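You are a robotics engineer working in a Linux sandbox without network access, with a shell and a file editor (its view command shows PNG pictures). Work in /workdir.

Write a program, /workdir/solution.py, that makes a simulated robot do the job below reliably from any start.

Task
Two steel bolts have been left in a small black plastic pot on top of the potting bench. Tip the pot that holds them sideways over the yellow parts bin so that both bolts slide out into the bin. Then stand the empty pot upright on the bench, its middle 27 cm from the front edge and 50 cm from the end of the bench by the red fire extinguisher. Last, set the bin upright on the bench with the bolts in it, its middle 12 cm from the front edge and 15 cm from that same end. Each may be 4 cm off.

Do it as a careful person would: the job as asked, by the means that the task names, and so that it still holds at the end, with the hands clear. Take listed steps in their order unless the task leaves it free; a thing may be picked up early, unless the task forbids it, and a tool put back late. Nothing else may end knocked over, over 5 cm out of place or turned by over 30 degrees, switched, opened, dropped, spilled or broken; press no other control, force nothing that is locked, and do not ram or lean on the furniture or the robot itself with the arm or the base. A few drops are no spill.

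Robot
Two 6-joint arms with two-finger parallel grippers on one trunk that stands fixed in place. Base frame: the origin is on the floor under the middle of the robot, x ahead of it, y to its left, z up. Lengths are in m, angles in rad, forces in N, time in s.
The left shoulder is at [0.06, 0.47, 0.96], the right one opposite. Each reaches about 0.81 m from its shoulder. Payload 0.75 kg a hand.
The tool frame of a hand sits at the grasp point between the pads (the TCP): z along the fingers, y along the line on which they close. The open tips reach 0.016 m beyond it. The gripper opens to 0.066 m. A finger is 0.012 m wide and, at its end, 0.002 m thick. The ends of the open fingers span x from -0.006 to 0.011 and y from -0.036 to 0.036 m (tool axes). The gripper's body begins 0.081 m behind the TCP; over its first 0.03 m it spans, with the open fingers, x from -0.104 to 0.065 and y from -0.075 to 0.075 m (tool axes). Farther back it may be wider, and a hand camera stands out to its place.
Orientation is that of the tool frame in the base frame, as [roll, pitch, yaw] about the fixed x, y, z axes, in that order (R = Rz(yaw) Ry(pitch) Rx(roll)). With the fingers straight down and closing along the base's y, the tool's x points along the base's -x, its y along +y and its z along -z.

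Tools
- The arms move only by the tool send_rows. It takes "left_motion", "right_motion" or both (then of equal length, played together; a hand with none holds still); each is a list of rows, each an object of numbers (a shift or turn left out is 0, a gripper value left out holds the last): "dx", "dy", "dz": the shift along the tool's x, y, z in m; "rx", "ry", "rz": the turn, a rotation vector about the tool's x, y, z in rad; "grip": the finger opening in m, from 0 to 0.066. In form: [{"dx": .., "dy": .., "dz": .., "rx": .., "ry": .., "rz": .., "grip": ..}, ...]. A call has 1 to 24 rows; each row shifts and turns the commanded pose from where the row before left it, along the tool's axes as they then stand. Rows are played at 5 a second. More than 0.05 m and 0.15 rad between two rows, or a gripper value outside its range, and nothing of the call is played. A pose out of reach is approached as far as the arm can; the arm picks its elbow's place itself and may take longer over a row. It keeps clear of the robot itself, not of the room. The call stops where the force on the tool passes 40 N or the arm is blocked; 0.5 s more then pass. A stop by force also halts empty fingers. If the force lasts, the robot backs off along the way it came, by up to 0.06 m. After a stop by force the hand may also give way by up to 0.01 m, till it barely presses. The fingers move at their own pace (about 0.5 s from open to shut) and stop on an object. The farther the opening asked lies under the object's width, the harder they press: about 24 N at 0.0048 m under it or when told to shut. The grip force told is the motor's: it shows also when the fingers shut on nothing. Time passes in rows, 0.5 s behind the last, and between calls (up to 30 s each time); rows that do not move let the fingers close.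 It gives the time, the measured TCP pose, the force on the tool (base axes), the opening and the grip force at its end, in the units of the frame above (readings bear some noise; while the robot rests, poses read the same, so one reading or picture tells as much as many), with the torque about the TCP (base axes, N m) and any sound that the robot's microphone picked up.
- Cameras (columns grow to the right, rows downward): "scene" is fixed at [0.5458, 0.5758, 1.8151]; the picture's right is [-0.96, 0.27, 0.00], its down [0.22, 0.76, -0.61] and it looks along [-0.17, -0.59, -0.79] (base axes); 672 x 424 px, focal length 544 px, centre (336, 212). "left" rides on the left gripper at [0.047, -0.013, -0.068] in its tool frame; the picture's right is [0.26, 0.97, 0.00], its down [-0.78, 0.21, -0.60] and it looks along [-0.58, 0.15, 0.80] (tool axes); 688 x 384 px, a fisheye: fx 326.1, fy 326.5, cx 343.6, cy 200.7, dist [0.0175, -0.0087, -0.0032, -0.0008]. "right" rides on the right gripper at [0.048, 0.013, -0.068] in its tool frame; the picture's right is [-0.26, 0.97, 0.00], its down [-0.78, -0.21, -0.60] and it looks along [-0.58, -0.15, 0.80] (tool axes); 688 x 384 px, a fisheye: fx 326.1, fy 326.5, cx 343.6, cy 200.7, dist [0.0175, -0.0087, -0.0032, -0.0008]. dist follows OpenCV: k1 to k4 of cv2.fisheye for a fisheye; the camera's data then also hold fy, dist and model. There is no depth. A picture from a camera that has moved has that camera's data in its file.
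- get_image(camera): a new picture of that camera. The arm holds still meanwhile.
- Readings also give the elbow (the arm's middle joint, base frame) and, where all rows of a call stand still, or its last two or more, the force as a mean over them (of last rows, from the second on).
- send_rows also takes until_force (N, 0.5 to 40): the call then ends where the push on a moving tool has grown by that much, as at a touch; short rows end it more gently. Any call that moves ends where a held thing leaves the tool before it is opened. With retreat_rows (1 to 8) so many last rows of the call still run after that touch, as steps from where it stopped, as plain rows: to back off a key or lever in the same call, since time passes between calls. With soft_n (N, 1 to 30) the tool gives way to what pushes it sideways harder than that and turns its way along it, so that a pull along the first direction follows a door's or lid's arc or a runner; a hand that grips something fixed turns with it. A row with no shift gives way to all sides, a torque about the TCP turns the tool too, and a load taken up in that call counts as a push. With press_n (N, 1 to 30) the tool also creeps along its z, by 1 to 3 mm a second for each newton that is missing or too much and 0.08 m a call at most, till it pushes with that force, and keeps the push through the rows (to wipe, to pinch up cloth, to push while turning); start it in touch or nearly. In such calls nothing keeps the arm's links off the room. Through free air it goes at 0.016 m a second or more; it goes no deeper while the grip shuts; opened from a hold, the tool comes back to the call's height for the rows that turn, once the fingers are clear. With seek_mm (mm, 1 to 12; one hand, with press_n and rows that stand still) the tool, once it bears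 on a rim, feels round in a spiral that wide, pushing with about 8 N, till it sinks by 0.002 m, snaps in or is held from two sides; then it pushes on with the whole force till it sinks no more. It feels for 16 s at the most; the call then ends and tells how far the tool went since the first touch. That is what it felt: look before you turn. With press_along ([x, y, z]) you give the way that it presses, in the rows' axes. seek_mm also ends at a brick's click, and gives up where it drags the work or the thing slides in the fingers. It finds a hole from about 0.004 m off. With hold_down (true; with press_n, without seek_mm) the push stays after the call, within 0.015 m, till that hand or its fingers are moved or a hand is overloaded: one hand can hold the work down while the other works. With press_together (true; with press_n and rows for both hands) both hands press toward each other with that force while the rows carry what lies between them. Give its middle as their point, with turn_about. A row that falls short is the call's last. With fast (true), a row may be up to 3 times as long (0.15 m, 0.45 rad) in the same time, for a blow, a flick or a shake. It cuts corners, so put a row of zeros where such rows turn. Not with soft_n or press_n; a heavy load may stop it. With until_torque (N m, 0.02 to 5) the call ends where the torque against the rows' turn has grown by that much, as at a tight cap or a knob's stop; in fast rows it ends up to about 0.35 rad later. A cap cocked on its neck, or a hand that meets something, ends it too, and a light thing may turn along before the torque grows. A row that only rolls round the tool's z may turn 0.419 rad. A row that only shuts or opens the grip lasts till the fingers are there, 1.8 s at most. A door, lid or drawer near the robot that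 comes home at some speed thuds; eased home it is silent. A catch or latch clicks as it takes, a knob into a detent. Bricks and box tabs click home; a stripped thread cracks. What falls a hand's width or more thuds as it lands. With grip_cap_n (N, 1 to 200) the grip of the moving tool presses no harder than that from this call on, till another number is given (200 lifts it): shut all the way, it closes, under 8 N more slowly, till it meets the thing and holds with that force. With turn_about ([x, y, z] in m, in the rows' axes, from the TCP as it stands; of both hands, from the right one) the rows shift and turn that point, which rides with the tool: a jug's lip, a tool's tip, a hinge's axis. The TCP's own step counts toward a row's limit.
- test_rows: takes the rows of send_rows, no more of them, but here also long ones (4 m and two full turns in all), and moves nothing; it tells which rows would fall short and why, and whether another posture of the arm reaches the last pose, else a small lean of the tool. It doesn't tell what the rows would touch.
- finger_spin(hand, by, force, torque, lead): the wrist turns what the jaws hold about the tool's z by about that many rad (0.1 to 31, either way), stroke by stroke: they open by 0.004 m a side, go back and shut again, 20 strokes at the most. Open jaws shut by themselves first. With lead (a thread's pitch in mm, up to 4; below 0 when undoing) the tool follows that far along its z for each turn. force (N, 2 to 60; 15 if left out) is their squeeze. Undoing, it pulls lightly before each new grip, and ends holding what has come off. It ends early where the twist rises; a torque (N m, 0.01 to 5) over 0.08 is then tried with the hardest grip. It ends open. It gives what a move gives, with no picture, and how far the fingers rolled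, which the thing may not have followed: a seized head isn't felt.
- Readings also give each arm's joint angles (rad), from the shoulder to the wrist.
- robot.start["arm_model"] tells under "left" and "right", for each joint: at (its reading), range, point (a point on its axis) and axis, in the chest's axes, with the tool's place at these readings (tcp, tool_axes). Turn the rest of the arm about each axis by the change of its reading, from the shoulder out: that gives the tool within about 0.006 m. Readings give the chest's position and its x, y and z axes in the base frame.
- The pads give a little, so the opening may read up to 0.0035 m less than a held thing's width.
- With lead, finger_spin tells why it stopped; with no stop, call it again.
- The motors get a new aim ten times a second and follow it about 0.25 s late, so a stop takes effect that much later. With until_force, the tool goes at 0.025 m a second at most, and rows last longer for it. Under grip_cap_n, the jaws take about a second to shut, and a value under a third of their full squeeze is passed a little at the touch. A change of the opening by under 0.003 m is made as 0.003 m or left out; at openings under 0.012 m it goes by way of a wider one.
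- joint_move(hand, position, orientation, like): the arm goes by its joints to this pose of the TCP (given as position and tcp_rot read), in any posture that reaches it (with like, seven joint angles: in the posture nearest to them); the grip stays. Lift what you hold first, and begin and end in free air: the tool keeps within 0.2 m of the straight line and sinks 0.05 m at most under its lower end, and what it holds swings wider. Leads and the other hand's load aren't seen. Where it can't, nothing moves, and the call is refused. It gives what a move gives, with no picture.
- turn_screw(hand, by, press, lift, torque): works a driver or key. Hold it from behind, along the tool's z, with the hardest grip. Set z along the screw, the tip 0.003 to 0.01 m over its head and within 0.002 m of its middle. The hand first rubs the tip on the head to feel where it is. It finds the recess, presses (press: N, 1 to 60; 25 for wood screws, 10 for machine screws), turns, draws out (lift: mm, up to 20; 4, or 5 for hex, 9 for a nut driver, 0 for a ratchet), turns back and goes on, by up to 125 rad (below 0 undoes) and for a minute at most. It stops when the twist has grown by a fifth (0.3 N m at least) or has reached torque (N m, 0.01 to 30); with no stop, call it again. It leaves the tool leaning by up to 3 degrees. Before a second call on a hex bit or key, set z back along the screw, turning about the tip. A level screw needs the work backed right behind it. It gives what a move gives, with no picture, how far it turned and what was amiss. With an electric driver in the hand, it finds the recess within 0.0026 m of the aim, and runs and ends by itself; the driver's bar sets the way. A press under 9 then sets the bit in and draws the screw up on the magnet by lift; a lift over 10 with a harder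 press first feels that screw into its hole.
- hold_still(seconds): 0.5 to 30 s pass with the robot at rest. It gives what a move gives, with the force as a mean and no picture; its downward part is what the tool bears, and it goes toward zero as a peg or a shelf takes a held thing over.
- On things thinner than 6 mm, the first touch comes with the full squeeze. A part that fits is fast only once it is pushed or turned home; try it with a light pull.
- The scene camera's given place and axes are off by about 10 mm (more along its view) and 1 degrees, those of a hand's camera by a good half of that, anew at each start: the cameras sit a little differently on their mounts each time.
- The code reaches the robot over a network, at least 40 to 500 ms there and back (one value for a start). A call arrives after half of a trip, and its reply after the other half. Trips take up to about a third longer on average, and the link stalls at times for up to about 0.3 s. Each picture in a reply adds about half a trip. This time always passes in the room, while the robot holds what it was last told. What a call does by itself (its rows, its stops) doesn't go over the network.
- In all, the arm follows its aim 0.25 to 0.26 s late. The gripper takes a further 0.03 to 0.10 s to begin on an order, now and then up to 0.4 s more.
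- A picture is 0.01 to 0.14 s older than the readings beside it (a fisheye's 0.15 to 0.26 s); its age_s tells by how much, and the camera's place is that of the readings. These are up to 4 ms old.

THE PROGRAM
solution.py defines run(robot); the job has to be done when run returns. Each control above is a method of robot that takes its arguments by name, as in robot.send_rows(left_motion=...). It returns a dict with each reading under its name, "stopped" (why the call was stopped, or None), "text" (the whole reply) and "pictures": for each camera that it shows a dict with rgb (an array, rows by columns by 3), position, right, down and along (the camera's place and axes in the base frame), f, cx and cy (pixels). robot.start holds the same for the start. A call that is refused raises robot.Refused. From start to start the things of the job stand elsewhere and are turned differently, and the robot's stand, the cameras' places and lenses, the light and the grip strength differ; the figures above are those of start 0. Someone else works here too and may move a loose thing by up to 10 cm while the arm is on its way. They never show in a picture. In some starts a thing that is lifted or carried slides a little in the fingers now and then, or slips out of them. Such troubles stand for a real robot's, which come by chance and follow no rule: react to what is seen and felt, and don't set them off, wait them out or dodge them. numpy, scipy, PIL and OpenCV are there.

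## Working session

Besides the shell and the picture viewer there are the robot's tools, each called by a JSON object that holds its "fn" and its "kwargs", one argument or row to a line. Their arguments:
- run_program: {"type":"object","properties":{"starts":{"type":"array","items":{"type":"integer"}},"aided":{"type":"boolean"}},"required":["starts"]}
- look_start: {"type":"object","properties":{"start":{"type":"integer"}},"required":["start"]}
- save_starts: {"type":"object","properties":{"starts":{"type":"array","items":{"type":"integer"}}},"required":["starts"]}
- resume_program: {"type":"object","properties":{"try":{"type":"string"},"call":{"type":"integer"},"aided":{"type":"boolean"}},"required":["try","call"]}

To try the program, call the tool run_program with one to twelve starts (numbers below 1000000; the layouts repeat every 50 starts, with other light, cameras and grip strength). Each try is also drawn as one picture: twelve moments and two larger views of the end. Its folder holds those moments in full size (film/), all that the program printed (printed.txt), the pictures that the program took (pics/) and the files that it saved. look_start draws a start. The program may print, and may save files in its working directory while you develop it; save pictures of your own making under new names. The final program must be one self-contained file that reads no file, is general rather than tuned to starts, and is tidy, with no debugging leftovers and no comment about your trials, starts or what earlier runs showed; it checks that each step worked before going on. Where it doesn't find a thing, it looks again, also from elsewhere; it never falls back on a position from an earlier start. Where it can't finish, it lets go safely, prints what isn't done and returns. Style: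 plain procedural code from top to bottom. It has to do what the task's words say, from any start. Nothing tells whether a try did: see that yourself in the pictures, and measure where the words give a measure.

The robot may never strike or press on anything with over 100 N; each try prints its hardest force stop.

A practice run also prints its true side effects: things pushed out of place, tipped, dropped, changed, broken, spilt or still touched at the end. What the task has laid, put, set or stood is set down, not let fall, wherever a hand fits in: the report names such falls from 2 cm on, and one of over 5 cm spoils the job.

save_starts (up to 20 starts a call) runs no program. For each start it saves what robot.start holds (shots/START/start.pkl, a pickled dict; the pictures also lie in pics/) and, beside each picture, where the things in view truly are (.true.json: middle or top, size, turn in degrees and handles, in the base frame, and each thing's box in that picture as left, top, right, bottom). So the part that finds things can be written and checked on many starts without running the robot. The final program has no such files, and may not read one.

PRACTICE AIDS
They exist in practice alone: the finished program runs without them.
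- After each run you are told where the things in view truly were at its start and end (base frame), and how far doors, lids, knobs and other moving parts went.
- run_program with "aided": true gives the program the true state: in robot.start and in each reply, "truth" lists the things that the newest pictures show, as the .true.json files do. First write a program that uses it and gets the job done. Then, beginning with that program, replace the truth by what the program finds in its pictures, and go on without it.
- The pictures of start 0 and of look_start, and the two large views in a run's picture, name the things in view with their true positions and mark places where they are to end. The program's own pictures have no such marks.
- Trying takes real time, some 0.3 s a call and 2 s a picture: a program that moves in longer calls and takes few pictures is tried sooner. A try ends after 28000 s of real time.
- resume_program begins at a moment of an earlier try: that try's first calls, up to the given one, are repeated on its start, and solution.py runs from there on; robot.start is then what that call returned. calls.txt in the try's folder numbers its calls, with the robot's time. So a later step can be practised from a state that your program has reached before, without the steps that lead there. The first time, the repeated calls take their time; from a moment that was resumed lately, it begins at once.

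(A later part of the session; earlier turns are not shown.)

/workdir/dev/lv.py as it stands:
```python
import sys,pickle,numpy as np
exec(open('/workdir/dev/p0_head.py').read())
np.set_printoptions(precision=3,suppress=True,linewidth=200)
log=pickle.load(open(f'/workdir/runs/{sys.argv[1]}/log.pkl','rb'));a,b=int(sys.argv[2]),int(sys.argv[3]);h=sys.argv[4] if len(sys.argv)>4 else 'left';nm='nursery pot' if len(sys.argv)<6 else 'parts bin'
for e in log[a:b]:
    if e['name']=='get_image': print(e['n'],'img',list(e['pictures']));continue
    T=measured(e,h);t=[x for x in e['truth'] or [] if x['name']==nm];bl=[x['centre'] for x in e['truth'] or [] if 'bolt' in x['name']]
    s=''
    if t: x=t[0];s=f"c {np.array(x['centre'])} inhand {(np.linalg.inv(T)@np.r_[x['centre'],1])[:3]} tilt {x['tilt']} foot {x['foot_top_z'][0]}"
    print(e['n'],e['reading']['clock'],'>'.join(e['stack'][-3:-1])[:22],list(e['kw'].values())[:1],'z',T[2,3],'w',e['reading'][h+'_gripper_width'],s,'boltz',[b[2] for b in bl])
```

{"fn": "run_program", "kwargs": {
  "starts": [3,6,22,31,45,21,8,34],
  "aided": true
}}

```text
start 3: the program ran to its end; ended at 125 s after 99 calls; force stops 0; side effects: none; picture: runs/011_start3/film.png
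truly, at the start (base frame, m): nursery pot middle [0.462, 0.303, 0.926], turned 0.0 degrees; parts bin middle [0.484, 0.119, 0.917], turned 43.0 degrees; medium hex bolt middle [0.461, 0.306, 0.893], turned 26.0 degrees; medium hex bolt middle [0.466, 0.311, 0.902], turned -24.0 degrees
truly, at the end (base frame, m): nursery pot middle [0.598, 0.19, 0.927], turned -4.0 degrees; parts bin middle [0.445, -0.151, 0.917], turned 14.0 degrees; medium hex bolt middle [0.438, -0.075, 0.889], turned 27.0 degrees; medium hex bolt middle [0.398, -0.11, 0.889], turned -61.0 degrees; funnel middle [0.6, 0.49, 0.942], turned 0.0 degrees
.001] F [8.0, -10.0, 18.4] w 0.0022 29.2
 ease 22.3 miss [ 0.002 -0.002 -0.001] F [-10.0, 14.9, -0.4] w 0.0022 29.0
open 23.4 miss [ 0.002 -0.001 -0.005] F [-2.1, 3.4, 2.3] w 0.0403 0.1
pot plan 0.25916102556049275 0.7071067811865475
down 43.0 miss [ 0.001 -0.     0.001] F [-0.3, -2.6, 6.8] w 0.0659 0.1
shut 44.7 miss [ 0.001  0.    -0.   ] F [-1.6, 0.7, 5.3] w 0.0104 28.8
lifted 46.6 miss [-0.002  0.002  0.025] F [1.9, 0.2, -9.8] w 0.0076 29.0
lifted 48.9 miss [0.001 0.001 0.1  ] F [2.2, 0.2, -9.4] w 0.0076 28.6
over 52.3 miss [-0.001  0.003  0.006] F [-7.3, 17.0, -2.1] w 0.0072 29.0
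over 53.2 miss [ 0.    -0.001  0.   ] F [-8.8, 16.8, -2.8] w 0.0072 28.6
 tilt2 56.6 miss [ 0.001 -0.01  -0.02 ] F [7.7, -19.4, -4.0] w 0.0072 29.2
 tilt4 59.1 miss [ 0.001 -0.01  -0.015] F [6.9, -17.8, -4.2] w 0.0072 29.2
 tilt5 60.9 miss [ 0.001 -0.008 -0.013] F [6.4, -15.4, -3.9] w 0.0072 28.3
 tilt6 62.6 miss [ 0.002 -0.009 -0.015] F [6.6, -16.2, -6.1] w 0.0072 29.4
 tilt8 65.4 miss [ 0.002 -0.009 -0.011] F [6.1, -12.9, -5.3] w 0.0072 29.0
above 73.8 miss [-0.001  0.     0.02 ] F [2.2, -1.2, 5.1] w 0.0061 29.3
 lower 75.5 miss [-0.    -0.     0.013] F [0.7, -2.0, 6.3] w 0.0061 28.8
 lower 76.9 miss [ 0.    -0.002  0.01 ] F [5.6, -4.2, 10.1] w 0.0061 29.3
 lower 78.2 miss [ 0.001 -0.003  0.009] F [3.2, -4.8, 13.0] w 0.0061 28.5
 ease 79.6 miss [-0.    -0.003  0.008] F [-8.1, 4.7, 3.7] w 0.0061 28.7
open 80.7 miss [-0.    -0.002  0.004] F [-3.4, 2.1, 3.9] w 0.04 0.2
bin plan right 0.29585398163397447 [-0.053  0.    -0.018] 14.999999999999996 0.25881904510252074 [ 0.44 -0.15]
down 100.2 miss [-0.002  0.001  0.003] F [15.4, 18.3, 2.8] w 0.0659 0.1
shut 101.9 miss [-0.002  0.001  0.002] F [-3.0, -1.3, -0.1] w 0.0025 29.0
lifted 103.4 miss [-0.001 -0.    -0.006] F [-8.7, -11.0, -9.8] w 0.0022 28.6
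carried 106.0 miss [0.001 0.001 0.023] F [15.4, 12.4, 0.3] w 0.0022 29.3
above 109.0 miss [-0.    -0.002  0.014] F [-3.0, -2.3, -9.4] w 0.0022 29.3
 lower 110.7 miss [ 0.002 -0.001  0.014] F [5.2, 4.2, 0.3] w 0.0022 29.4
 lower 112.0 miss [ 0.003 -0.     0.01 ] F [7.1, 5.3, 3.9] w 0.0022 29.1
 lower 113.4 miss [0.003 0.    0.006] F [4.5, 3.0, 6.7] w 0.0022 29.0
 lower 114.7 miss [0.003 0.    0.003] F [6.5, 4.5, 14.5] w 0.0025 28.6
 lower 116.1 miss [0.004 0.002 0.003] F [6.3, 3.8, 21.8] w 0.0022 28.8
 ease 117.4 miss [0.004 0.001 0.003] F [-2.5, -1.4, 4.3] w 0.0022 29.6
open 118.6 miss [ 0.003  0.    -0.   ] F [-0.5, -0.2, 3.4] w 0.0403 0.1
END pot [ 0.008 -0.01 ] bin [ 0.005 -0.001]

start 6: the program ran to its end; ended at 112 s after 102 calls; force stops 0; side effects: none; picture: runs/011_start6/film.png
truly, at the start (base frame, m): nursery pot middle [0.512, 0.312, 0.926], turned 0.0 degrees; parts bin middle [0.531, 0.139, 0.917], turned 35.0 degrees; medium hex bolt middle [0.511, 0.315, 0.893], turned 26.0 degrees; medium hex bolt middle [0.516, 0.32, 0.902], turned -24.0 degrees
truly, at the end (base frame, m): nursery pot middle [0.668, 0.194, 0.927], turned -28.0 degrees; parts bin middle [0.494, -0.137, 0.917], turned 17.0 degrees; medium hex bolt middle [0.498, -0.13, 0.89], turned -71.0 degrees; medium hex bolt middle [0.463, -0.101, 0.889], turned 97.0 degrees; funnel middle [0.65, 0.49, 0.942], turned 0.0 degrees
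022 32.9
above 17.2 miss [ 0.002 -0.002  0.023] F [14.2, -14.7, 18.6] w 0.0022 33.3
 lower 18.6 miss [ 0.002 -0.002  0.023] F [10.9, -9.2, 23.4] w 0.0022 32.9
 lower 19.8 miss [ 0.003 -0.003  0.022] F [9.8, -7.7, 27.4] w 0.0022 33.0
 ease 21.0 miss [ 0.003 -0.002  0.022] F [1.1, 0.9, 15.2] w 0.0022 32.6
open 22.8 miss [ 0.002 -0.002  0.023] F [-4.1, 3.8, -2.3] w 0.0403 0.0
pot plan 0.2593259647145025 0.7071067811865475
down 42.0 miss [-0.001 -0.001 -0.005] F [10.1, -8.4, 1.2] w 0.0659 0.2
shut 43.6 miss [-0.001 -0.001 -0.006] F [8.9, -7.0, 1.9] w 0.0163 33.0
lifted 44.8 miss [-0.009  0.005  0.006] F [2.6, -1.4, -9.1] w 0.0163 33.0
lifted 46.5 miss [-0.011  0.01   0.079] F [-0.8, -0.1, -10.0] w 0.0163 33.3
over 49.5 miss [-0.008  0.018  0.013] F [-12.8, 21.4, -3.2] w 0.0159 32.2
over 50.7 miss [ 0.001 -0.003  0.002] F [-12.7, 23.9, -4.9] w 0.0159 33.0
 tilt2 53.4 miss [ 0.002 -0.013 -0.025] F [14.5, -24.1, -4.0] w 0.0159 33.0
 tilt4 55.8 miss [ 0.002 -0.012 -0.025] F [12.3, -22.2, -5.7] w 0.0159 33.5
  [53 t=57.4] follow {'heard': 'thud'}
 tilt5 57.4 miss [ 0.001 -0.012 -0.02 ] F [10.5, -19.3, -4.4] w 0.0159 32.7
 tilt6 59.0 miss [ 0.002 -0.012 -0.023] F [11.3, -19.6, -6.0] w 0.0159 32.7
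 tilt8 61.6 miss [ 0.001 -0.01  -0.018] F [7.6, -12.8, -3.2] w 0.0159 33.7
above 70.7 miss [ 0.    -0.001  0.014] F [-18.6, 13.5, -3.4] w 0.0074 33.5
 lower 72.1 miss [ 0.001 -0.001  0.01 ] F [-4.6, 2.9, 4.2] w 0.0074 33.6
 lower 73.3 miss [ 0.003 -0.002  0.005] F [5.0, -3.9, 7.0] w 0.0074 32.6
 lower 74.5 miss [ 0.004 -0.003  0.004] F [4.1, -2.4, 9.9] w 0.0074 33.2
 ease 75.7 miss [ 0.003 -0.003  0.004] F [-7.7, 7.6, 0.8] w 0.0074 32.4
open 76.7 miss [ 0.002 -0.002  0.   ] F [-0.2, 0.9, 3.8] w 0.0403 0.0
bin plan right 0.2545859545649215 [-0.053  0.    -0.018] 35.0 0.573576436351046 [ 0.49 -0.15]
down 94.0 miss [-0.     0.     0.004] F [3.9, 2.9, 6.5] w 0.0659 0.0
shut 95.3 miss [-0.001  0.001  0.002] F [0.1, -0.9, 5.0] w 0.0022 33.5
lifted 96.7 miss [-0.002 -0.001 -0.001] F [-16.5, -13.5, -9.2] w 0.0022 32.9
carried 98.9 miss [0.002 0.001 0.021] F [18.5, 9.1, -3.2] w 0.0022 32.9
above 101.6 miss [0.001 0.001 0.022] F [11.8, 3.1, 24.6] w 0.0022 33.4
 lower 102.9 miss [0.001 0.002 0.022] F [9.9, -1.1, 29.7] w 0.0022 33.3
 lower 104.1 miss [0.003 0.004 0.021] F [11.0, -0.7, 37.4] w 0.0022 32.5
 ease 105.3 miss [0.003 0.004 0.022] F [-1.8, -2.7, 23.0] w 0.0022 33.5
open 106.3 miss [-0.001 -0.003 -0.005] F [3.1, 0.7, 4.4] w 0.0403 0.1
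END pot [ 0.028 -0.006] bin [0.004 0.013]

start 22: the program ran to its end; ended at 108 s after 92 calls; force stops 0; side effects: none; picture: runs/011_start22/film.png
truly, at the start (base frame, m): nursery pot middle [0.462, 0.31, 0.926], turned 0.0 degrees; parts bin middle [0.499, 0.124, 0.917], turned 9.0 degrees; medium hex bolt middle [0.461, 0.313, 0.893], turned 26.0 degrees; medium hex bolt middle [0.466, 0.318, 0.902], turned -24.0 degrees; potting bench top top [0.63, 0.77, 0.88], turned 0.0 degrees
truly, at the end (base frame, m): nursery pot middle [0.595, 0.196, 0.927], turned -23.0 degrees; parts bin middle [0.44, -0.153, 0.917], turned 11.0 degrees; medium hex bolt middle [0.401, -0.136, 0.892], turned 124.0 degrees; medium hex bolt middle [0.421, -0.093, 0.89], turned 0.0 degrees; funnel middle [0.6, 0.49, 0.942], turned 0.0 degrees
 25.4
 lower 16.9 miss [0.002 0.    0.002] F [3.5, -4.2, 5.4] w 0.0023 25.5
 lower 18.2 miss [ 0.002 -0.001 -0.001] F [9.2, -13.2, 15.8] w 0.0023 25.1
 lower 19.5 miss [ 0.003 -0.002 -0.001] F [9.9, -12.1, 20.0] w 0.0023 25.2
 ease 20.8 miss [ 0.003 -0.002 -0.001] F [-4.9, 6.3, 3.1] w 0.0023 24.6
open 21.8 miss [ 0.001  0.001 -0.008] F [-11.5, 17.5, -2.4] w 0.0404 0.0
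pot plan 0.25916683801423607 0.7071067811865475
down 39.7 miss [ 0.001 -0.002 -0.002] F [1.6, -1.2, 6.6] w 0.066 0.0
shut 41.2 miss [ 0.001 -0.002 -0.002] F [-2.2, 1.2, 4.3] w 0.0122 25.6
lifted 42.9 miss [-0.002 -0.     0.022] F [0.7, -0.5, -10.6] w 0.0088 25.1
lifted 44.8 miss [ 0.    -0.001  0.098] F [1.2, -0.3, -9.0] w 0.0088 24.8
over 47.9 miss [0.    0.004 0.005] F [-9.1, 19.0, -2.7] w 0.0086 24.7
over 47.9 miss [0.    0.004 0.005] F [-9.1, 19.0, -2.7] w 0.0086 24.7
 tilt2 50.8 miss [ 0.001 -0.007 -0.017] F [9.9, -20.3, -4.1] w 0.0086 25.1
 tilt4 53.3 miss [ 0.001 -0.008 -0.015] F [9.2, -18.3, -5.7] w 0.0085 24.6
  [49 t=55.0] follow {'heard': 'thud'}
 tilt5 55.0 miss [ 0.002 -0.007 -0.01 ] F [8.5, -16.9, -4.7] w 0.0085 25.2
 tilt6 56.8 miss [ 0.002 -0.006 -0.01 ] F [7.5, -16.7, -5.2] w 0.0085 25.2
 tilt8 59.5 miss [ 0.001 -0.006 -0.007] F [6.3, -14.4, -4.7] w 0.0085 25.3
above 67.1 miss [-0.002 -0.001  0.016] F [4.8, -4.1, 4.7] w 0.0085 25.4
 lower 68.6 miss [-0.001 -0.002  0.01 ] F [2.0, -1.9, 6.4] w 0.0085 25.3
 lower 70.0 miss [-0.    -0.002  0.003] F [1.1, -1.6, 5.6] w 0.0085 25.2
 lower 71.3 miss [ 0.001 -0.003  0.002] F [6.4, -7.4, 12.7] w 0.0085 24.9
 ease 72.5 miss [ 0.    -0.003  0.002] F [-5.0, 3.1, 2.0] w 0.0083 25.9
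open 74.0 miss [-0.    -0.003  0.002] F [-2.5, 0.6, -0.5] w 0.0403 0.0
bin plan right 0.2821886425424845 [-0.053  0.    -0.018] 25.000000000000004 0.42261826174069944 [ 0.44 -0.15]
down 90.7 miss [ 0.002 -0.001  0.001] F [4.3, 4.0, 5.8] w 0.066 0.0
shut 92.2 miss [ 0.001 -0.001 -0.002] F [-4.4, -4.0, 2.3] w 0.0023 24.6
lifted 93.7 miss [-0.    -0.003 -0.004] F [-9.8, -11.6, -7.8] w 0.0023 25.2
carried 96.0 miss [0.001 0.    0.024] F [15.4, 10.2, -2.4] w 0.0023 24.9
above 97.0 miss [-0.    -0.001  0.011] F [7.1, 4.7, 2.9] w 0.0023 24.6
 lower 98.5 miss [-0.001 -0.001  0.006] F [5.6, 3.4, 4.4] w 0.0023 24.8
 lower 99.8 miss [0.    0.001 0.004] F [2.5, 1.2, 8.4] w 0.0023 25.4
 ease 101.0 miss [-0.001 -0.001  0.004] F [-8.7, -5.6, -3.6] w 0.0023 25.1
open 102.1 miss [-0.001 -0.001  0.004] F [-4.7, -2.4, -1.4] w 0.0404 0.0
END pot [ 0.005 -0.004] bin [ 0.    -0.003]

start 31: the program ran to its end; ended at 125 s after 94 calls; force stops 0; side effects: none; picture: runs/011_start31/film.png
truly, at the start (base frame, m): nursery pot middle [0.462, 0.122, 0.926], turned 0.0 degrees; parts bin middle [0.46, -0.16, 0.917], turned -95.0 degrees; medium hex bolt middle [0.461, 0.125, 0.893], turned 26.0 degrees; medium hex bolt middle [0.466, 0.13, 0.902], turned -24.0 degrees; potting bench top top [0.63, 0.67, 0.88], turned 0.0 degrees; measuring jug middle [0.44, 0.55, 0.952], turned -90.0 degrees; funnel middle [0.6, 0.39, 0.942], turned 0.0 degrees; clay pot middle [0.43, 0.75, 0.927], turned 0.0 degrees; plant food cap middle [0.72, 0.53, 1.038], turned -90.0 degrees
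truly, at the end (base frame, m): nursery pot middle [0.608, 0.098, 0.927], turned 14.0 degrees; parts bin middle [0.449, -0.245, 0.917], turned -101.0 degrees; medium hex bolt middle [0.435, -0.26, 0.89], turned -174.0 degrees; medium hex bolt middle [0.427, -0.201, 0.89], turned -13.0 degrees; funnel middle [0.6, 0.39, 0.942], turned 0.0 degrees
r 25.3 miss [ 0.001  0.002 -0.   ] F [5.2, 7.8, 17.2] w 0.0024 32.9
 ease 26.6 miss [ 0.001  0.001 -0.   ] F [-5.6, -8.0, 2.8] w 0.0021 33.4
open 27.7 miss [-0.001  0.002 -0.002] F [-4.2, -5.0, 1.8] w 0.0403 0.0
pot plan 0.2592030929520949 -0.7071067811865475
down 46.0 miss [-0. -0. -0.] F [2.4, -0.3, 6.7] w 0.0661 0.0
shut 47.6 miss [-0.    -0.001 -0.   ] F [3.2, 0.1, 7.5] w 0.0042 33.1
lifted 49.4 miss [-0.002  0.     0.015] F [1.3, -2.5, -9.9] w 0.0038 32.9
lifted 51.5 miss [ 0.003 -0.002  0.09 ] F [1.5, -2.9, -9.8] w 0.0035 32.7
over 55.4 miss [-0.001  0.001  0.002] F [-16.9, 14.8, -3.5] w 0.0035 32.9
over 55.4 miss [-0.001  0.001  0.002] F [-16.9, 14.8, -3.5] w 0.0035 32.9
 tilt2 58.6 miss [ 0.007 -0.004 -0.023] F [18.1, -15.9, -4.2] w 0.0035 32.9
 tilt4 61.1 miss [ 0.007 -0.004 -0.021] F [16.4, -14.0, -5.9] w 0.0035 32.9
 tilt5 62.8 miss [ 0.006 -0.004 -0.02 ] F [15.2, -13.0, -6.3] w 0.0035 33.2
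  [50 t=64.5] follow {'heard': 'thud'}
 tilt6 64.5 miss [ 0.006 -0.004 -0.016] F [15.0, -12.6, -7.0] w 0.0035 32.5
 tilt8 67.2 miss [ 0.007 -0.004 -0.014] F [13.1, -11.0, -6.1] w 0.0035 33.2
above 75.9 miss [ 0.    -0.002  0.017] F [2.0, -1.8, 5.4] w 0.0032 33.2
 lower 77.5 miss [ 0.    -0.001  0.009] F [3.4, -1.3, 5.4] w 0.0032 33.3
 lower 78.8 miss [ 0.    -0.001  0.001] F [1.5, -2.1, 5.2] w 0.0032 33.2
 lower 80.2 miss [ 0.003  0.    -0.001] F [6.9, -0.7, 10.4] w 0.0032 32.7
 ease 81.5 miss [ 0.002  0.001 -0.001] F [-14.1, 6.4, 0.1] w 0.0032 33.2
open 82.6 miss [ 0.002  0.001 -0.002] F [-8.9, 3.4, 0.6] w 0.0403 0.0
bin plan right 0.29585398163397447 [ 0.053  0.    -0.018] 14.999999999999996 0.25881904510252074 [ 0.44 -0.25]
down 101.0 miss [-0.001  0.    -0.002] F [2.5, 4.7, 4.7] w 0.0661 0.2
shut 102.6 miss [-0.001 -0.    -0.003] F [6.5, 9.3, 9.0] w 0.0024 33.1
lifted 104.4 miss [-0.001 -0.001  0.002] F [-8.3, -9.8, -8.5] w 0.0024 32.9
carried 107.4 miss [-0.001  0.001  0.027] F [15.8, 8.9, -1.0] w 0.0021 33.1
above 108.4 miss [-0.001  0.     0.013] F [5.3, 3.2, 2.9] w 0.0021 32.9
 lower 110.0 miss [-0.001  0.     0.009] F [1.7, -0.3, 5.4] w 0.0021 33.0
 lower 111.4 miss [-0.     0.001  0.002] F [2.1, 0.6, 4.9] w 0.0021 32.7
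 lower 112.6 miss [-0.     0.001 -0.004] F [1.7, 2.0, 10.0] w 0.0024 32.9
 lower 114.0 miss [ 0.003  0.002 -0.004] F [2.7, 2.1, 20.5] w 0.0024 32.9
 ease 115.3 miss [ 0.002  0.002 -0.004] F [-4.3, -2.9, 2.9] w 0.0021 33.0
open 116.3 miss [-0.     0.001 -0.007] F [-5.4, -3.3, 1.6] w 0.0403 0.1
END pot [ 0.018 -0.002] bin [0.009 0.005]

start 45: the program ran to its end; ended at 118 s after 107 calls; force stops 0; side effects: none; picture: runs/011_start45/film.png
truly, at the start (base frame, m): nursery pot middle [0.462, 0.119, 0.926], turned 0.0 degrees; parts bin middle [0.484, -0.134, 0.917], turned -102.0 degrees; medium hex bolt middle [0.461, 0.122, 0.893], turned 26.0 degrees; medium hex bolt middle [0.466, 0.127, 0.902], turned -24.0 degrees; potting bench top top [0.63, 0.67, 0.88], turned 0.0 degrees; measuring jug middle [0.44, 0.55, 0.952], turned -90.0 degrees; clay pot middle [0.43, 0.75, 0.927], turned 0.0 degrees; funnel middle [0.6, 0.39, 0.942], turned 0.0 degrees; plant food cap middle [0.72, 0.53, 1.038], turned -90.0 degrees
truly, at the end (base frame, m): nursery pot middle [0.492, 0.133, 0.926], turned 11.0 degrees; parts bin middle [0.445, -0.251, 0.917], turned -103.0 degrees; medium hex bolt middle [0.495, 0.128, 0.893], turned 33.0 degrees; medium hex bolt middle [0.493, 0.144, 0.897], turned 3.0 degrees; potting bench top top [0.63, 0.67, 0.88], turned 0.0 degrees; measuring jug middle [0.44, 0.55, 0.952], turned -90.0 degrees; clay pot middle [0.43, 0.75, 0.927], turned 0.0 degrees; funnel middle [0.6, 0.39, 0.942], turned 0.0 degrees; plant food cap middle [0.72, 0.53, 1.038], turned -90.0 degrees
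miss [0.001 0.001 0.001] F [-1.8, 2.5, 5.3] w 0.0081 32.8
lifted 40.1 miss [-0.     0.001  0.015] F [-0.1, -1.0, -11.3] w 0.0075 33.0
  [40 t=42.2] follow {'stopped': 'stopped in row 4 (left hand): the held thing left the tool; the commanded pose is now the measured one', 'stopped in row 4 (left hand)': 'the held thing left the tool; the commanded pose is now the measured one'}
lifted 42.2 miss [ 0.003 -0.001  0.092] F [3.4, -1.1, 2.1] w 0.0 25.4
over 45.9 miss [0.001 0.002 0.012] F [-16.0, 14.6, -2.5] w 0.0 25.3
over 47.6 miss [-0. -0.  0.] F [3.1, -0.9, 5.4] w 0.0 25.8
 tilt2 50.2 miss [ 0.006 -0.004 -0.029] F [16.9, -15.2, -3.9] w 0.0 25.4
 tilt4 52.6 miss [ 0.005 -0.004 -0.027] F [15.3, -12.8, -5.5] w 0.0 25.7
 tilt5 54.1 miss [ 0.004 -0.004 -0.025] F [13.3, -12.2, -4.2] w 0.0 24.8
 tilt6 55.7 miss [ 0.004 -0.004 -0.026] F [14.7, -12.5, -5.8] w 0.0 24.8
 tilt8 58.2 miss [ 0.003 -0.005 -0.022] F [10.6, -10.2, -4.8] w 0.0 25.6
above 67.7 miss [-0.    0.    0.01] F [-1.3, -0.1, -8.8] w 0.0 25.6
 lower 69.0 miss [0.    0.    0.008] F [24.9, -11.8, 1.2] w 0.0 24.8
 lower 70.2 miss [-0.     0.     0.004] F [22.1, -9.4, 1.6] w 0.0 25.3
 lower 71.3 miss [0. 0. 0.] F [18.8, -8.1, 2.5] w 0.0 25.4
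 lower 72.5 miss [-0.     0.    -0.005] F [16.6, -7.8, 2.6] w 0.0 25.7
 lower 73.7 miss [-0.     0.001 -0.009] F [10.3, -3.8, 4.1] w 0.0 25.5
 lower 74.9 miss [ 0.     0.001 -0.011] F [5.7, -3.2, 3.6] w 0.0 25.3
 ease 76.1 miss [-0.001  0.001 -0.013] F [-11.9, 4.8, -3.7] w 0.0 25.6
open 77.0 miss [-0.001  0.001 -0.013] F [-3.9, 1.2, -2.7] w 0.0399 0.0
bin plan right 0.29585398163397447 [ 0.053  0.    -0.018] 14.999999999999996 0.25881904510252074 [ 0.44 -0.25]
MOVED bin 0.0932308961664533 91.5
bin plan right 0.29585398163397447 [ 0.053  0.    -0.018] 14.999999999999996 0.25881904510252074 [ 0.44 -0.25]
down 99.0 miss [ 0.    -0.001  0.001] F [3.9, 2.1, 7.0] w 0.066 0.3
shut 100.2 miss [ 0.    -0.001  0.001] F [2.1, 0.8, 7.8] w 0.0021 33.1
lifted 102.2 miss [ 0.001 -0.     0.004] F [-11.5, -8.3, -8.0] w 0.0021 33.2
carried 104.1 miss [0.003 0.001 0.03 ] F [16.3, 9.5, 1.9] w 0.0021 33.0
above 105.0 miss [0.002 0.001 0.013] F [4.0, 2.2, 5.0] w 0.0021 32.7
 lower 106.3 miss [0.002 0.    0.007] F [2.1, 2.6, 7.5] w 0.0021 33.6
 lower 107.5 miss [0.004 0.001 0.006] F [6.4, 3.8, 20.2] w 0.0024 32.7
 ease 108.6 miss [0.004 0.    0.006] F [-0.8, -2.1, 4.5] w 0.0021 32.7
open 110.4 miss [0.004 0.    0.006] F [0.4, 0.3, 1.0] w 0.0402 0.1
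END pot [-0.098  0.033] bin [ 0.005 -0.001]

start 21: the program ran to its end; ended at 74 s after 66 calls; force stops 0; side effects: none; picture: runs/011_start21/film.png
truly, at the start (base frame, m): nursery pot middle [0.37, 0.203, 0.926], turned 0.0 degrees; parts bin middle [0.354, -0.056, 0.917], turned 176.0 degrees; medium hex bolt middle [0.369, 0.206, 0.893], turned 26.0 degrees; medium hex bolt middle [0.374, 0.211, 0.902], turned -24.0 degrees; potting bench top top [0.58, 0.72, 0.88], turned 0.0 degrees; measuring jug middle [0.39, 0.6, 0.952], turned -90.0 degrees; funnel middle [0.55, 0.44, 0.942], turned 0.0 degrees; plant food cap middle [0.67, 0.58, 1.038], turned -90.0 degrees; clay pot middle [0.38, 0.8, 0.927], turned 0.0 degrees; plant food bottle middle [0.67, 0.58, 0.955], turned -90.0 degrees
truly, at the end (base frame, m): nursery pot middle [0.552, 0.155, 0.927], turned 19.0 degrees; parts bin middle [0.391, -0.203, 0.917], turned 170.0 degrees; medium hex bolt middle [0.364, -0.181, 0.89], turned -113.0 degrees; medium hex bolt middle [0.395, -0.143, 0.892], turned -62.0 degrees; funnel middle [0.55, 0.44, 0.942], turned 0.0 degrees
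corner [ 0.27 -0.35]
pot plan 0.25965737345696116 0.7071067811865475
down 11.3 miss [ 0.001  0.001 -0.001] F [-0.1, -1.3, 6.8] w 0.066 0.0
shut 12.6 miss [ 0.001  0.001 -0.002] F [-2.1, 2.4, 5.3] w 0.0077 19.9
lifted 13.9 miss [-0.001  0.002  0.023] F [2.5, -1.0, -10.7] w 0.0065 19.9
lifted 15.5 miss [-0.     0.     0.096] F [2.2, -2.0, -9.5] w 0.0065 20.1
over 18.5 miss [ 0.003  0.003 -0.001] F [-5.4, 19.0, -2.6] w 0.0058 20.0
over 18.5 miss [ 0.003  0.003 -0.001] F [-5.4, 19.0, -2.6] w 0.0058 20.0
 tilt2 21.1 miss [-0.    -0.007 -0.022] F [6.2, -21.8, -4.4] w 0.0058 20.4
  [22 t=23.5] follow {'heard': 'thud'}
 tilt4 23.5 miss [ 0.    -0.006 -0.021] F [6.4, -19.2, -5.6] w 0.0058 20.0
  [23 t=25.0] follow {'heard': 'thud'}
 tilt5 25.0 miss [-0.    -0.007 -0.016] F [5.2, -16.8, -4.8] w 0.0058 19.9
 tilt6 26.6 miss [ 0.001 -0.006 -0.016] F [5.2, -17.2, -5.7] w 0.0058 20.1
 tilt8 29.3 miss [ 0.001 -0.006 -0.013] F [4.8, -15.7, -5.6] w 0.0058 19.7
above 36.3 miss [-0.     0.001  0.016] F [0.8, -2.2, 5.9] w 0.0026 20.1
 lower 37.6 miss [0.    0.001 0.009] F [0.9, -2.6, 6.3] w 0.0026 20.5
 lower 38.8 miss [ 0.    -0.     0.008] F [-0.6, -2.4, 10.4] w 0.0024 19.1
 ease 40.0 miss [-0.     0.     0.008] F [-8.4, 8.1, 1.4] w 0.0024 19.9
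open 41.0 miss [-0.001  0.001  0.006] F [-6.3, 6.8, 1.1] w 0.0405 0.1
bin plan right 0.29585398163397447 [ 0.053  0.    -0.018] 14.999999999999996 0.25881904510252074 [ 0.39 -0.2 ]
down 56.4 miss [ 0.002 -0.001  0.003] F [3.0, 3.7, 7.2] w 0.066 0.0
shut 57.7 miss [ 0.002 -0.     0.002] F [2.7, 3.0, 8.5] w 0.0026 19.7
lifted 59.0 miss [-0.001 -0.003 -0.005] F [-2.3, -4.4, -10.6] w 0.0026 19.9
carried 61.1 miss [0.002 0.001 0.028] F [13.8, 11.2, 0.4] w 0.0026 19.8
above 62.0 miss [0.001 0.    0.014] F [4.0, 1.8, 5.1] w 0.0026 19.9
 lower 63.3 miss [0.001 0.    0.008] F [1.5, 1.1, 5.4] w 0.0026 20.0
 lower 64.5 miss [0.001 0.    0.002] F [2.3, 2.4, 7.5] w 0.0026 19.3
 lower 65.7 miss [0.003 0.002 0.002] F [3.4, 1.7, 17.5] w 0.0026 19.8
 ease 66.8 miss [0.003 0.002 0.002] F [-1.1, 0.4, 2.0] w 0.0026 19.9
open 67.8 miss [ 0.002 -0.     0.001] F [-1.5, -1.0, 2.2] w 0.0405 0.0
END pot [0.012 0.005] bin [ 0.001 -0.003]

start 8: the program ran to its end; ended at 83 s after 69 calls; force stops 0; side effects: none; picture: runs/011_start8/film.png
truly, at the start (base frame, m): nursery pot middle [0.493, 0.153, 0.926], turned 0.0 degrees; parts bin middle [0.499, -0.031, 0.917], turned -139.0 degrees; medium hex bolt middle [0.492, 0.156, 0.893], turned 26.0 degrees; medium hex bolt middle [0.497, 0.161, 0.902], turned -24.0 degrees; potting bench top top [0.63, 0.67, 0.88], turned 0.0 degrees; measuring jug middle [0.44, 0.55, 0.952], turned -90.0 degrees; funnel middle [0.6, 0.39, 0.942], turned 0.0 degrees; clay pot middle [0.43, 0.75, 0.927], turned 0.0 degrees; plant food cap middle [0.72, 0.53, 1.038], turned -90.0 degrees
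truly, at the end (base frame, m): nursery pot middle [0.6, 0.1, 0.927], turned 6.0 degrees; parts bin middle [0.442, -0.237, 0.917], turned -163.0 degrees; medium hex bolt middle [0.41, -0.19, 0.89], turned -153.0 degrees; medium hex bolt middle [0.398, -0.177, 0.89], turned -150.0 degrees; funnel middle [0.6, 0.39, 0.942], turned 0.0 degrees
corner [ 0.32 -0.4 ]
pot plan 0.259223071969693 -0.7071067811865475
down 8.2 miss [ 0.001 -0.001  0.004] F [4.1, -0.9, 6.9] w 0.066 0.1
shut 9.5 miss [ 0.002 -0.001  0.003] F [5.7, -1.9, 7.0] w 0.0064 32.6
lifted 10.9 miss [-0.001  0.     0.015] F [-2.1, -0.2, -10.5] w 0.0056 33.0
lifted 12.5 miss [ 0.002 -0.     0.091] F [-0.2, 1.1, -10.1] w 0.0055 33.1
over 16.2 miss [ 0.001  0.    -0.001] F [-21.9, 16.7, -4.8] w 0.0055 33.4
over 16.2 miss [ 0.001  0.    -0.001] F [-21.9, 16.7, -4.8] w 0.0055 33.4
 tilt2 18.9 miss [ 0.006 -0.003 -0.022] F [21.3, -17.7, -3.5] w 0.0055 32.9
  [20 t=21.3] follow {'heard': 'thud, thud'}
 tilt4 21.3 miss [ 0.006 -0.004 -0.018] F [19.5, -13.8, -4.3] w 0.0055 33.0
 tilt5 22.8 miss [ 0.007 -0.004 -0.017] F [17.5, -14.3, -4.0] w 0.0055 33.1
 tilt6 24.4 miss [ 0.007 -0.005 -0.016] F [17.5, -13.7, -4.9] w 0.0055 32.7
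 tilt8 27.0 miss [ 0.006 -0.004 -0.013] F [16.0, -12.3, -4.5] w 0.0055 33.0
above 36.8 miss [-0.001 -0.     0.012] F [-10.2, 5.3, -9.3] w 0.0055 32.8
 lower 38.1 miss [-0.    -0.001  0.011] F [21.7, -9.9, 4.3] w 0.0053 33.5
 lower 39.3 miss [ 0.    -0.001  0.005] F [24.0, -10.0, 6.8] w 0.0053 33.0
 lower 40.5 miss [ 0.001 -0.002  0.005] F [22.3, -9.0, 8.2] w 0.0053 33.3
 ease 41.7 miss [ 0.    -0.001  0.004] F [-4.5, 2.1, -3.1] w 0.0053 33.5
open 43.1 miss [-0.    -0.001  0.005] F [1.5, -0.5, 0.5] w 0.0403 0.1
bin plan right 0.1697812594912603 [-0.    -0.088 -0.018] 45.0 0.7071067811865475 [ 0.44 -0.25]
down 60.6 miss [ 0.002 -0.002  0.002] F [2.7, 2.5, 6.0] w 0.066 0.1
shut 61.9 miss [ 0.002 -0.001  0.001] F [2.3, 3.6, 7.1] w 0.0023 32.7
lifted 64.2 miss [ 0.    -0.    -0.003] F [-1.4, -1.7, -11.6] w 0.0022 33.4
carried 66.8 miss [0.001 0.003 0.043] F [10.4, 13.1, -3.9] w 0.0022 33.0
above 67.9 miss [0.001 0.    0.018] F [0.0, 2.1, 5.3] w 0.0022 32.6
 lower 69.3 miss [ 0.001 -0.001  0.01 ] F [0.3, 2.2, 4.7] w 0.0022 33.0
 lower 70.5 miss [ 0.001 -0.     0.002] F [0.7, 2.3, 5.3] w 0.0022 33.0
 lower 71.7 miss [0.003 0.001 0.002] F [-1.2, 1.7, 11.9] w 0.0022 33.0
 ease 72.8 miss [0.002 0.001 0.002] F [2.1, 0.0, 1.1] w 0.0023 33.7
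open 73.8 miss [0.001 0.    0.   ] F [0.0, -1.0, 2.6] w 0.0403 0.1
END pot [0.01 0.  ] bin [0.002 0.013]

start 34: the program ran to its end; ended at 82 s after 69 calls; force stops 0; side effects: none; picture: runs/011_start34/film.png
truly, at the start (base frame, m): nursery pot middle [0.367, 0.153, 0.926], turned 0.0 degrees; parts bin middle [0.342, -0.109, 0.917], turned -134.0 degrees; medium hex bolt middle [0.366, 0.156, 0.893], turned 26.0 degrees; medium hex bolt middle [0.371, 0.161, 0.902], turned -24.0 degrees; potting bench top top [0.58, 0.67, 0.88], turned 0.0 degrees; measuring jug middle [0.39, 0.55, 0.952], turned -90.0 degrees; funnel middle [0.55, 0.39, 0.942], turned 0.0 degrees; clay pot middle [0.38, 0.75, 0.927], turned 0.0 degrees; plant food cap middle [0.67, 0.53, 1.038], turned -90.0 degrees; plant food bottle middle [0.67, 0.53, 0.955], turned -90.0 degrees
truly, at the end (base frame, m): nursery pot middle [0.542, 0.084, 0.927], turned -4.0 degrees; parts bin middle [0.393, -0.248, 0.917], turned -136.0 degrees; medium hex bolt middle [0.326, -0.232, 0.892], turned 159.0 degrees; medium hex bolt middle [0.369, -0.206, 0.889], turned -132.0 degrees; funnel middle [0.55, 0.39, 0.942], turned 0.0 degrees
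corner [ 0.27 -0.4 ]
pot plan 0.25883705289982084 0.7071067811865475
down 12.7 miss [0.001 0.001 0.003] F [0.0, -2.5, 6.5] w 0.0661 0.0
shut 14.0 miss [0.001 0.001 0.002] F [0.0, -4.0, 7.8] w 0.0026 33.5
lifted 15.2 miss [-0.     0.003  0.021] F [0.9, 1.4, -9.6] w 0.0026 33.1
lifted 16.8 miss [0.002 0.001 0.095] F [2.4, 1.1, -9.5] w 0.0026 33.0
over 19.7 miss [ 0.     0.003 -0.005] F [-5.9, 25.2, -3.3] w 0.0023 32.7
over 19.7 miss [ 0.     0.003 -0.005] F [-5.9, 25.2, -3.3] w 0.0023 32.7
 tilt2 22.5 miss [-0.001 -0.006 -0.026] F [4.9, -20.3, -4.3] w 0.0023 32.8
 tilt4 24.9 miss [-0.001 -0.007 -0.023] F [4.8, -23.0, -5.0] w 0.0023 33.0
 tilt5 26.5 miss [ 0.    -0.006 -0.022] F [5.1, -20.1, -5.4] w 0.0023 32.9
 tilt6 28.0 miss [-0.    -0.007 -0.019] F [4.6, -19.3, -5.1] w 0.0023 33.3
 tilt8 30.6 miss [ 0.    -0.007 -0.017] F [5.5, -18.5, -5.3] w 0.0023 33.1
above 37.6 miss [-0.001  0.     0.011] F [3.8, -6.3, 6.1] w 0.0023 33.6
 lower 38.9 miss [-0.    -0.     0.007] F [1.2, -3.7, 6.7] w 0.0023 33.2
 lower 40.1 miss [-0.    -0.001  0.002] F [2.2, -5.3, 7.8] w 0.0023 32.6
 lower 41.3 miss [ 0.001 -0.002  0.001] F [4.6, -7.7, 13.2] w 0.0023 33.2
 ease 42.5 miss [ 0.001 -0.001  0.002] F [-4.7, 5.9, 2.4] w 0.0023 33.4
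open 43.4 miss [-0.    -0.001 -0.001] F [1.1, -3.5, 3.3] w 0.0403 0.0
bin plan right 0.29585398163397447 [ 0.053  0.    -0.018] 14.999999999999996 0.25881904510252074 [ 0.39 -0.25]
down 60.8 miss [ 0.     0.    -0.001] F [2.4, 3.3, 5.7] w 0.0661 0.0
shut 62.1 miss [ 0.    -0.    -0.002] F [-2.1, -4.0, 3.5] w 0.0023 33.2
lifted 63.6 miss [-0.001 -0.002 -0.001] F [0.0, -1.5, -11.6] w 0.0023 33.1
carried 65.7 miss [-0.001  0.002  0.032] F [12.5, 10.8, 0.2] w 0.0023 32.5
above 66.6 miss [-0.001  0.001  0.017] F [2.8, 3.8, 4.6] w 0.0023 33.5
 lower 67.9 miss [-0.001  0.001  0.011] F [2.4, 1.6, 6.2] w 0.0023 32.7
 lower 69.1 miss [-0.001  0.001  0.003] F [2.0, 1.2, 5.3] w 0.0023 33.2
 lower 70.2 miss [ 0.     0.002 -0.002] F [1.2, 1.9, 15.0] w 0.0023 32.8
 lower 71.4 miss [ 0.003  0.002 -0.002] F [2.1, 5.1, 29.7] w 0.0023 32.4
 ease 72.6 miss [ 0.002  0.002 -0.002] F [-1.5, -1.2, 9.9] w 0.0023 33.2
open 74.4 miss [ 0.002  0.002 -0.002] F [-0.4, -1.0, 0.2] w 0.0403 0.0
END pot [ 0.002 -0.016] bin [0.003 0.002]
```

```bash
cd /workdir/dev && python lv.py 011_start45 34 44; python lv.py 011_start6 1 22 left bin; python lv.py 011_start6 78 100 right bin; python lv.py 011_start6 34 72
```

```text
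34 img ['left']
35 38.9 take>set_grip [1] z 0.964 w 0.0081 c [0.46  0.121 0.927] inhand [-0.031  0.045  0.028] tilt 2 foot 0.879 boltz [0.894, 0.9]
36 img ['left']
37 40.1  [3] z 0.9778 w 0.0075 c [0.461 0.123 0.939] inhand [-0.032  0.041  0.03 ] tilt 2 foot 0.89 boltz [0.905, 0.913]
38 img ['left']
39 img ['scene']
40 42.2  [4] z 1.0555 w 0.0 c [0.492 0.133 0.926] inhand [-0.086  0.001  0.098] tilt 0 foot 0.88 boltz [0.893, 0.897]
41 img ['left']
42 45.9  [14] z 1.1025 w 0.0 c [0.492 0.133 0.926] inhand [-0.135  0.176 -0.139] tilt 0 foot 0.88 boltz [0.893, 0.897]
43 46.9 home_in [2] z 1.0977 w 0.0 c [0.492 0.133 0.926] inhand [-0.13   0.172 -0.145] tilt 0 foot 0.88 boltz [0.893, 0.897]
1 img ['scene']
2 5.0 take>travel [18] z 1.033 w 0.0659 c [0.531 0.139 0.917] inhand [-0.068 -0.055  0.095] tilt 0 foot 0.88 boltz [0.893, 0.902]
3 img ['left']
4 img ['scene']
5 6.3 move_bin>take [2] z 0.9938 w 0.0659 c [0.531 0.139 0.917] inhand [-0.045 -0.055  0.062] tilt 0 foot 0.88 boltz [0.893, 0.902]
6 7.1 take>home_in [1] z 0.9869 w 0.0659 c [0.531 0.139 0.917] inhand [-0.041 -0.053  0.057] tilt 0 foot 0.88 boltz [0.893, 0.902]
7 img ['left']
8 8.7 move_bin>take [4] z 0.9364 w 0.0659 c [0.531 0.139 0.917] inhand [-0.012 -0.053  0.015] tilt 0 foot 0.88 boltz [0.893, 0.902]
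9 img ['left']
10 10.1 take>set_grip [1] z 0.9344 w 0.0022 c [0.537 0.139 0.918] inhand [-0.007 -0.058  0.015] tilt 0 foot 0.88 boltz [0.893, 0.902]
11 img ['left']
12 11.6 move_bin [4] z 0.9532 w 0.0026 c [0.535 0.141 0.927] inhand [-0.011 -0.058  0.023] tilt 2 foot 0.888 boltz [0.893, 0.902]
13 12.4 move_bin>home_in [1] z 0.963 w 0.0059 c [0.536 0.137 0.922] inhand [-0.018 -0.056  0.036] tilt 4 foot 0.88 boltz [0.893, 0.902]
14 img ['left']
15 14.4 move_bin [6] z 0.9841 w 0.0022 c [0.486 0.005 0.94 ] inhand [-0.024 -0.06   0.037] tilt 2 foot 0.898 boltz [0.893, 0.902]
16 15.4 move_bin>put [2] z 0.962 w 0.0022 c [0.488 0.001 0.919] inhand [-0.024 -0.059  0.036] tilt 1 foot 0.88 boltz [0.893, 0.902]
17 16.4 put>home_in [2] z 0.9599 w 0.0022 c [0.488 0.    0.917] inhand [-0.026 -0.059  0.035] tilt 0 foot 0.88 boltz [0.893, 0.902]
18 17.2 put>home_in [1] z 0.9598 w 0.0022 c [0.488 0.    0.918] inhand [-0.025 -0.059  0.034] tilt 0 foot 0.88 boltz [0.893, 0.902]
19 img ['left']
20 18.6 move_bin>put [3] z 0.9595 w 0.0022 c [0.488 0.    0.918] inhand [-0.026 -0.058  0.034] tilt 0 foot 0.88 boltz [0.893, 0.902]
21 19.8 move_bin>put [3] z 0.9591 w 0.0022 c [ 0.489 -0.001  0.917] inhand [-0.026 -0.059  0.034] tilt 0 foot 0.88 boltz [0.893, 0.902]
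78 img ['scene']
79 90.8 move_bin>take [2] z 0.9796 w 0.0659 c [0.488 0.005 0.917] inhand [-0.033  0.052  0.053] tilt 0 foot 0.88 boltz [0.89, 0.888]
80 91.6 take>home_in [1] z 0.9786 w 0.0659 c [0.488 0.005 0.917] inhand [-0.034  0.055  0.05 ] tilt 0 foot 0.88 boltz [0.89, 0.888]
81 img ['right']
82 93.2 move_bin>take [4] z 0.9423 w 0.0659 c [0.488 0.005 0.917] inhand [-0.014  0.054  0.021] tilt 0 foot 0.88 boltz [0.89, 0.888]
83 94.0 take>home_in [1] z 0.9406 w 0.0659 c [0.488 0.005 0.917] inhand [-0.014  0.053  0.019] tilt 0 foot 0.88 boltz [0.89, 0.888]
84 img ['right']
85 95.3 take>set_grip [1] z 0.939 w 0.0022 c [0.49  0.006 0.918] inhand [-0.013  0.056  0.017] tilt 0 foot 0.88 boltz [0.89, 0.889]
86 img ['right']
87 96.7 move_bin [3] z 0.9612 w 0.0022 c [0.488 0.005 0.939] inhand [-0.012  0.056  0.017] tilt 1 foot 0.899 boltz [0.911, 0.909]
88 img ['right']
89 98.9 move_bin [7] z 0.9584 w 0.0022 c [ 0.492 -0.14   0.919] inhand [-0.013  0.057  0.036] tilt 1 foot 0.88 boltz [0.891, 0.89]
90 99.9 move_bin>put [2] z 0.9592 w 0.0022 c [ 0.492 -0.139  0.917] inhand [-0.017  0.056  0.04 ] tilt 0 foot 0.88 boltz [0.89, 0.889]
91 100.8 put>home_in [1] z 0.9592 w 0.0022 c [ 0.492 -0.139  0.917] inhand [-0.018  0.056  0.041] tilt 0 foot 0.88 boltz [0.889, 0.889]
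92 101.6 put>home_in [1] z 0.959 w 0.0022 c [ 0.492 -0.139  0.917] inhand [-0.018  0.055  0.041] tilt 0 foot 0.88 boltz [0.889, 0.889]
93 img ['right']
94 102.9 move_bin>put [3] z 0.959 w 0.0022 c [ 0.493 -0.139  0.917] inhand [-0.019  0.055  0.041] tilt 0 foot 0.88 boltz [0.889, 0.889]
95 104.1 move_bin>put [3] z 0.9584 w 0.0022 c [ 0.494 -0.137  0.917] inhand [-0.02   0.054  0.041] tilt 0 foot 0.88 boltz [0.889, 0.889]
96 105.3 move_bin>put [3] z 0.9585 w 0.0022 c [ 0.494 -0.137  0.917] inhand [-0.02   0.055  0.041] tilt 0 foot 0.88 boltz [0.889, 0.889]
97 106.3 put>set_grip [1] z 0.932 w 0.0403 c [ 0.494 -0.137  0.917] inhand [0.002 0.062 0.02 ] tilt 0 foot 0.88 boltz [0.89, 0.889]
98 107.9 move_bin>put [5] z 0.9779 w 0.0403 c [ 0.494 -0.137  0.917] inhand [-0.022  0.063  0.056] tilt 0 foot 0.88 boltz [0.89, 0.889]
99 108.9 move_bin>put [2] z 1.0169 w 0.0659 c [ 0.494 -0.137  0.917] inhand [-0.045  0.063  0.088] tilt 0 foot 0.88 boltz [0.89, 0.889]
34 38.9 take>home_in [2] z 1.0071 w 0.0659 c [0.512 0.312 0.926] inhand [-0.058 -0.043  0.058] tilt 0 foot 0.88 boltz [0.893, 0.902]
35 img ['left']
36 40.5 take [4] z 0.9649 w 0.0659 c [0.512 0.312 0.926] inhand [-0.032 -0.049  0.025] tilt 0 foot 0.88 boltz [0.893, 0.902]
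37 41.2 take>home_in [1] z 0.959 w 0.0659 c [0.512 0.312 0.927] inhand [-0.025 -0.048  0.022] tilt 0 foot 0.88 boltz [0.893, 0.902]
38 42.0 take>home_in [1] z 0.9576 w 0.0659 c [0.511 0.312 0.927] inhand [-0.024 -0.047  0.022] tilt 1 foot 0.879 boltz [0.893, 0.903]
39 img ['left']
40 43.6 take>set_grip [1] z 0.9574 w 0.0163 c [0.506 0.313 0.928] inhand [-0.026 -0.047  0.017] tilt 4 foot 0.879 boltz [0.895, 0.9]
41 img ['left']
42 44.8  [2] z 0.9688 w 0.0163 c [0.497 0.319 0.939] inhand [-0.027 -0.047  0.018] tilt 2 foot 0.891 boltz [0.906, 0.911]
43 img ['left']
44 img ['scene']
45 46.5  [4] z 1.042 w 0.0163 c [0.493 0.322 1.01 ] inhand [-0.03  -0.045  0.018] tilt 1 foot 0.962 boltz [0.976, 0.981]
46 img ['left']
47 49.5  [11] z 1.1038 w 0.0159 c [ 0.515 -0.049  1.056] inhand [-0.011 -0.044  0.023] tilt 66 foot 0.987 boltz [1.04, 1.034]
48 50.7 home_in [3] z 1.093 w 0.0159 c [ 0.524 -0.071  1.044] inhand [-0.012 -0.045  0.023] tilt 66 foot 0.976 boltz [1.029, 1.023]
49 img ['left']
50 img ['scene']
51 53.4  [9] z 1.0529 w 0.0159 c [ 0.524 -0.069  1.015] inhand [-0.009 -0.036  0.025] tilt 81 foot 0.953 boltz [1.0, 0.984]
52 55.8  [9] z 1.0563 w 0.0159 c [ 0.516 -0.056  1.028] inhand [-0.011 -0.031  0.024] tilt 97 foot 0.968 boltz [1.014, 0.994]
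53 57.4  [5] z 1.0607 w 0.0159 c [ 0.511 -0.048  1.039] inhand [-0.012 -0.028  0.025] tilt 106 foot 0.973 boltz [0.89, 0.888]
54 59.0  [5] z 1.0658 w 0.0159 c [ 0.506 -0.04   1.049] inhand [-0.013 -0.027  0.024] tilt 113 foot 0.979 boltz [0.89, 0.888]
55 61.6  [10] z 1.0846 w 0.0159 c [ 0.495 -0.021  1.079] inhand [-0.016 -0.026  0.023] tilt 129 foot 1.006 boltz [0.89, 0.888]
56 img ['left']
57 img ['scene']
58 64.4  [9] z 1.0952 w 0.0078 c [ 0.543 -0.06   1.045] inhand [ 0.004 -0.052  0.036] tilt 70 foot 0.967 boltz [0.89, 0.888]
59 67.2  [11] z 1.0454 w 0.0074 c [0.647 0.212 1.011] inhand [-0.017 -0.049  0.036] tilt 16 foot 0.951 boltz [0.89, 0.888]
60 img ['left']
61 69.1 put [6] z 0.9811 w 0.0074 c [0.652 0.212 0.948] inhand [-0.015 -0.052  0.035] tilt 19 foot 0.886 boltz [0.89, 0.888]
62 69.9 put>home_in [1] z 0.9722 w 0.0074 c [0.654 0.204 0.939] inhand [-0.015 -0.052  0.035] tilt 19 foot 0.878 boltz [0.89, 0.888]
63 70.7 put>home_in [1] z 0.9768 w 0.0074 c [0.656 0.202 0.944] inhand [-0.015 -0.051  0.035] tilt 19 foot 0.882 boltz [0.89, 0.888]
64 img ['left']
65 72.1 put [3] z 0.9733 w 0.0074 c [0.657 0.202 0.941] inhand [-0.015 -0.052  0.034] tilt 19 foot 0.879 boltz [0.89, 0.888]
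66 73.3 put [3] z 0.9678 w 0.0074 c [0.658 0.201 0.935] inhand [-0.016 -0.052  0.034] tilt 19 foot 0.873 boltz [0.89, 0.888]
67 74.5 put [3] z 0.9671 w 0.0074 c [0.66  0.201 0.935] inhand [-0.016 -0.053  0.034] tilt 20 foot 0.873 boltz [0.89, 0.888]
68 75.7 put [3] z 0.9668 w 0.0074 c [0.66  0.2   0.935] inhand [-0.015 -0.052  0.034] tilt 20 foot 0.872 boltz [0.89, 0.888]
69 76.7 put>set_grip [1] z 0.9632 w 0.0403 c [0.662 0.197 0.934] inhand [-0.009 -0.048  0.036] tilt 16 foot 0.873 boltz [0.89, 0.888]
70 78.1 put [4] z 0.991 w 0.0403 c [0.668 0.194 0.927] inhand [-0.021 -0.037  0.073] tilt 0 foot 0.88 boltz [0.89, 0.888]
71 79.1 put [2] z 1.0309 w 0.0659 c [0.668 0.194 0.927] inhand [-0.048 -0.032  0.102] tilt 0 foot 0.88 boltz [0.89, 0.888]
```

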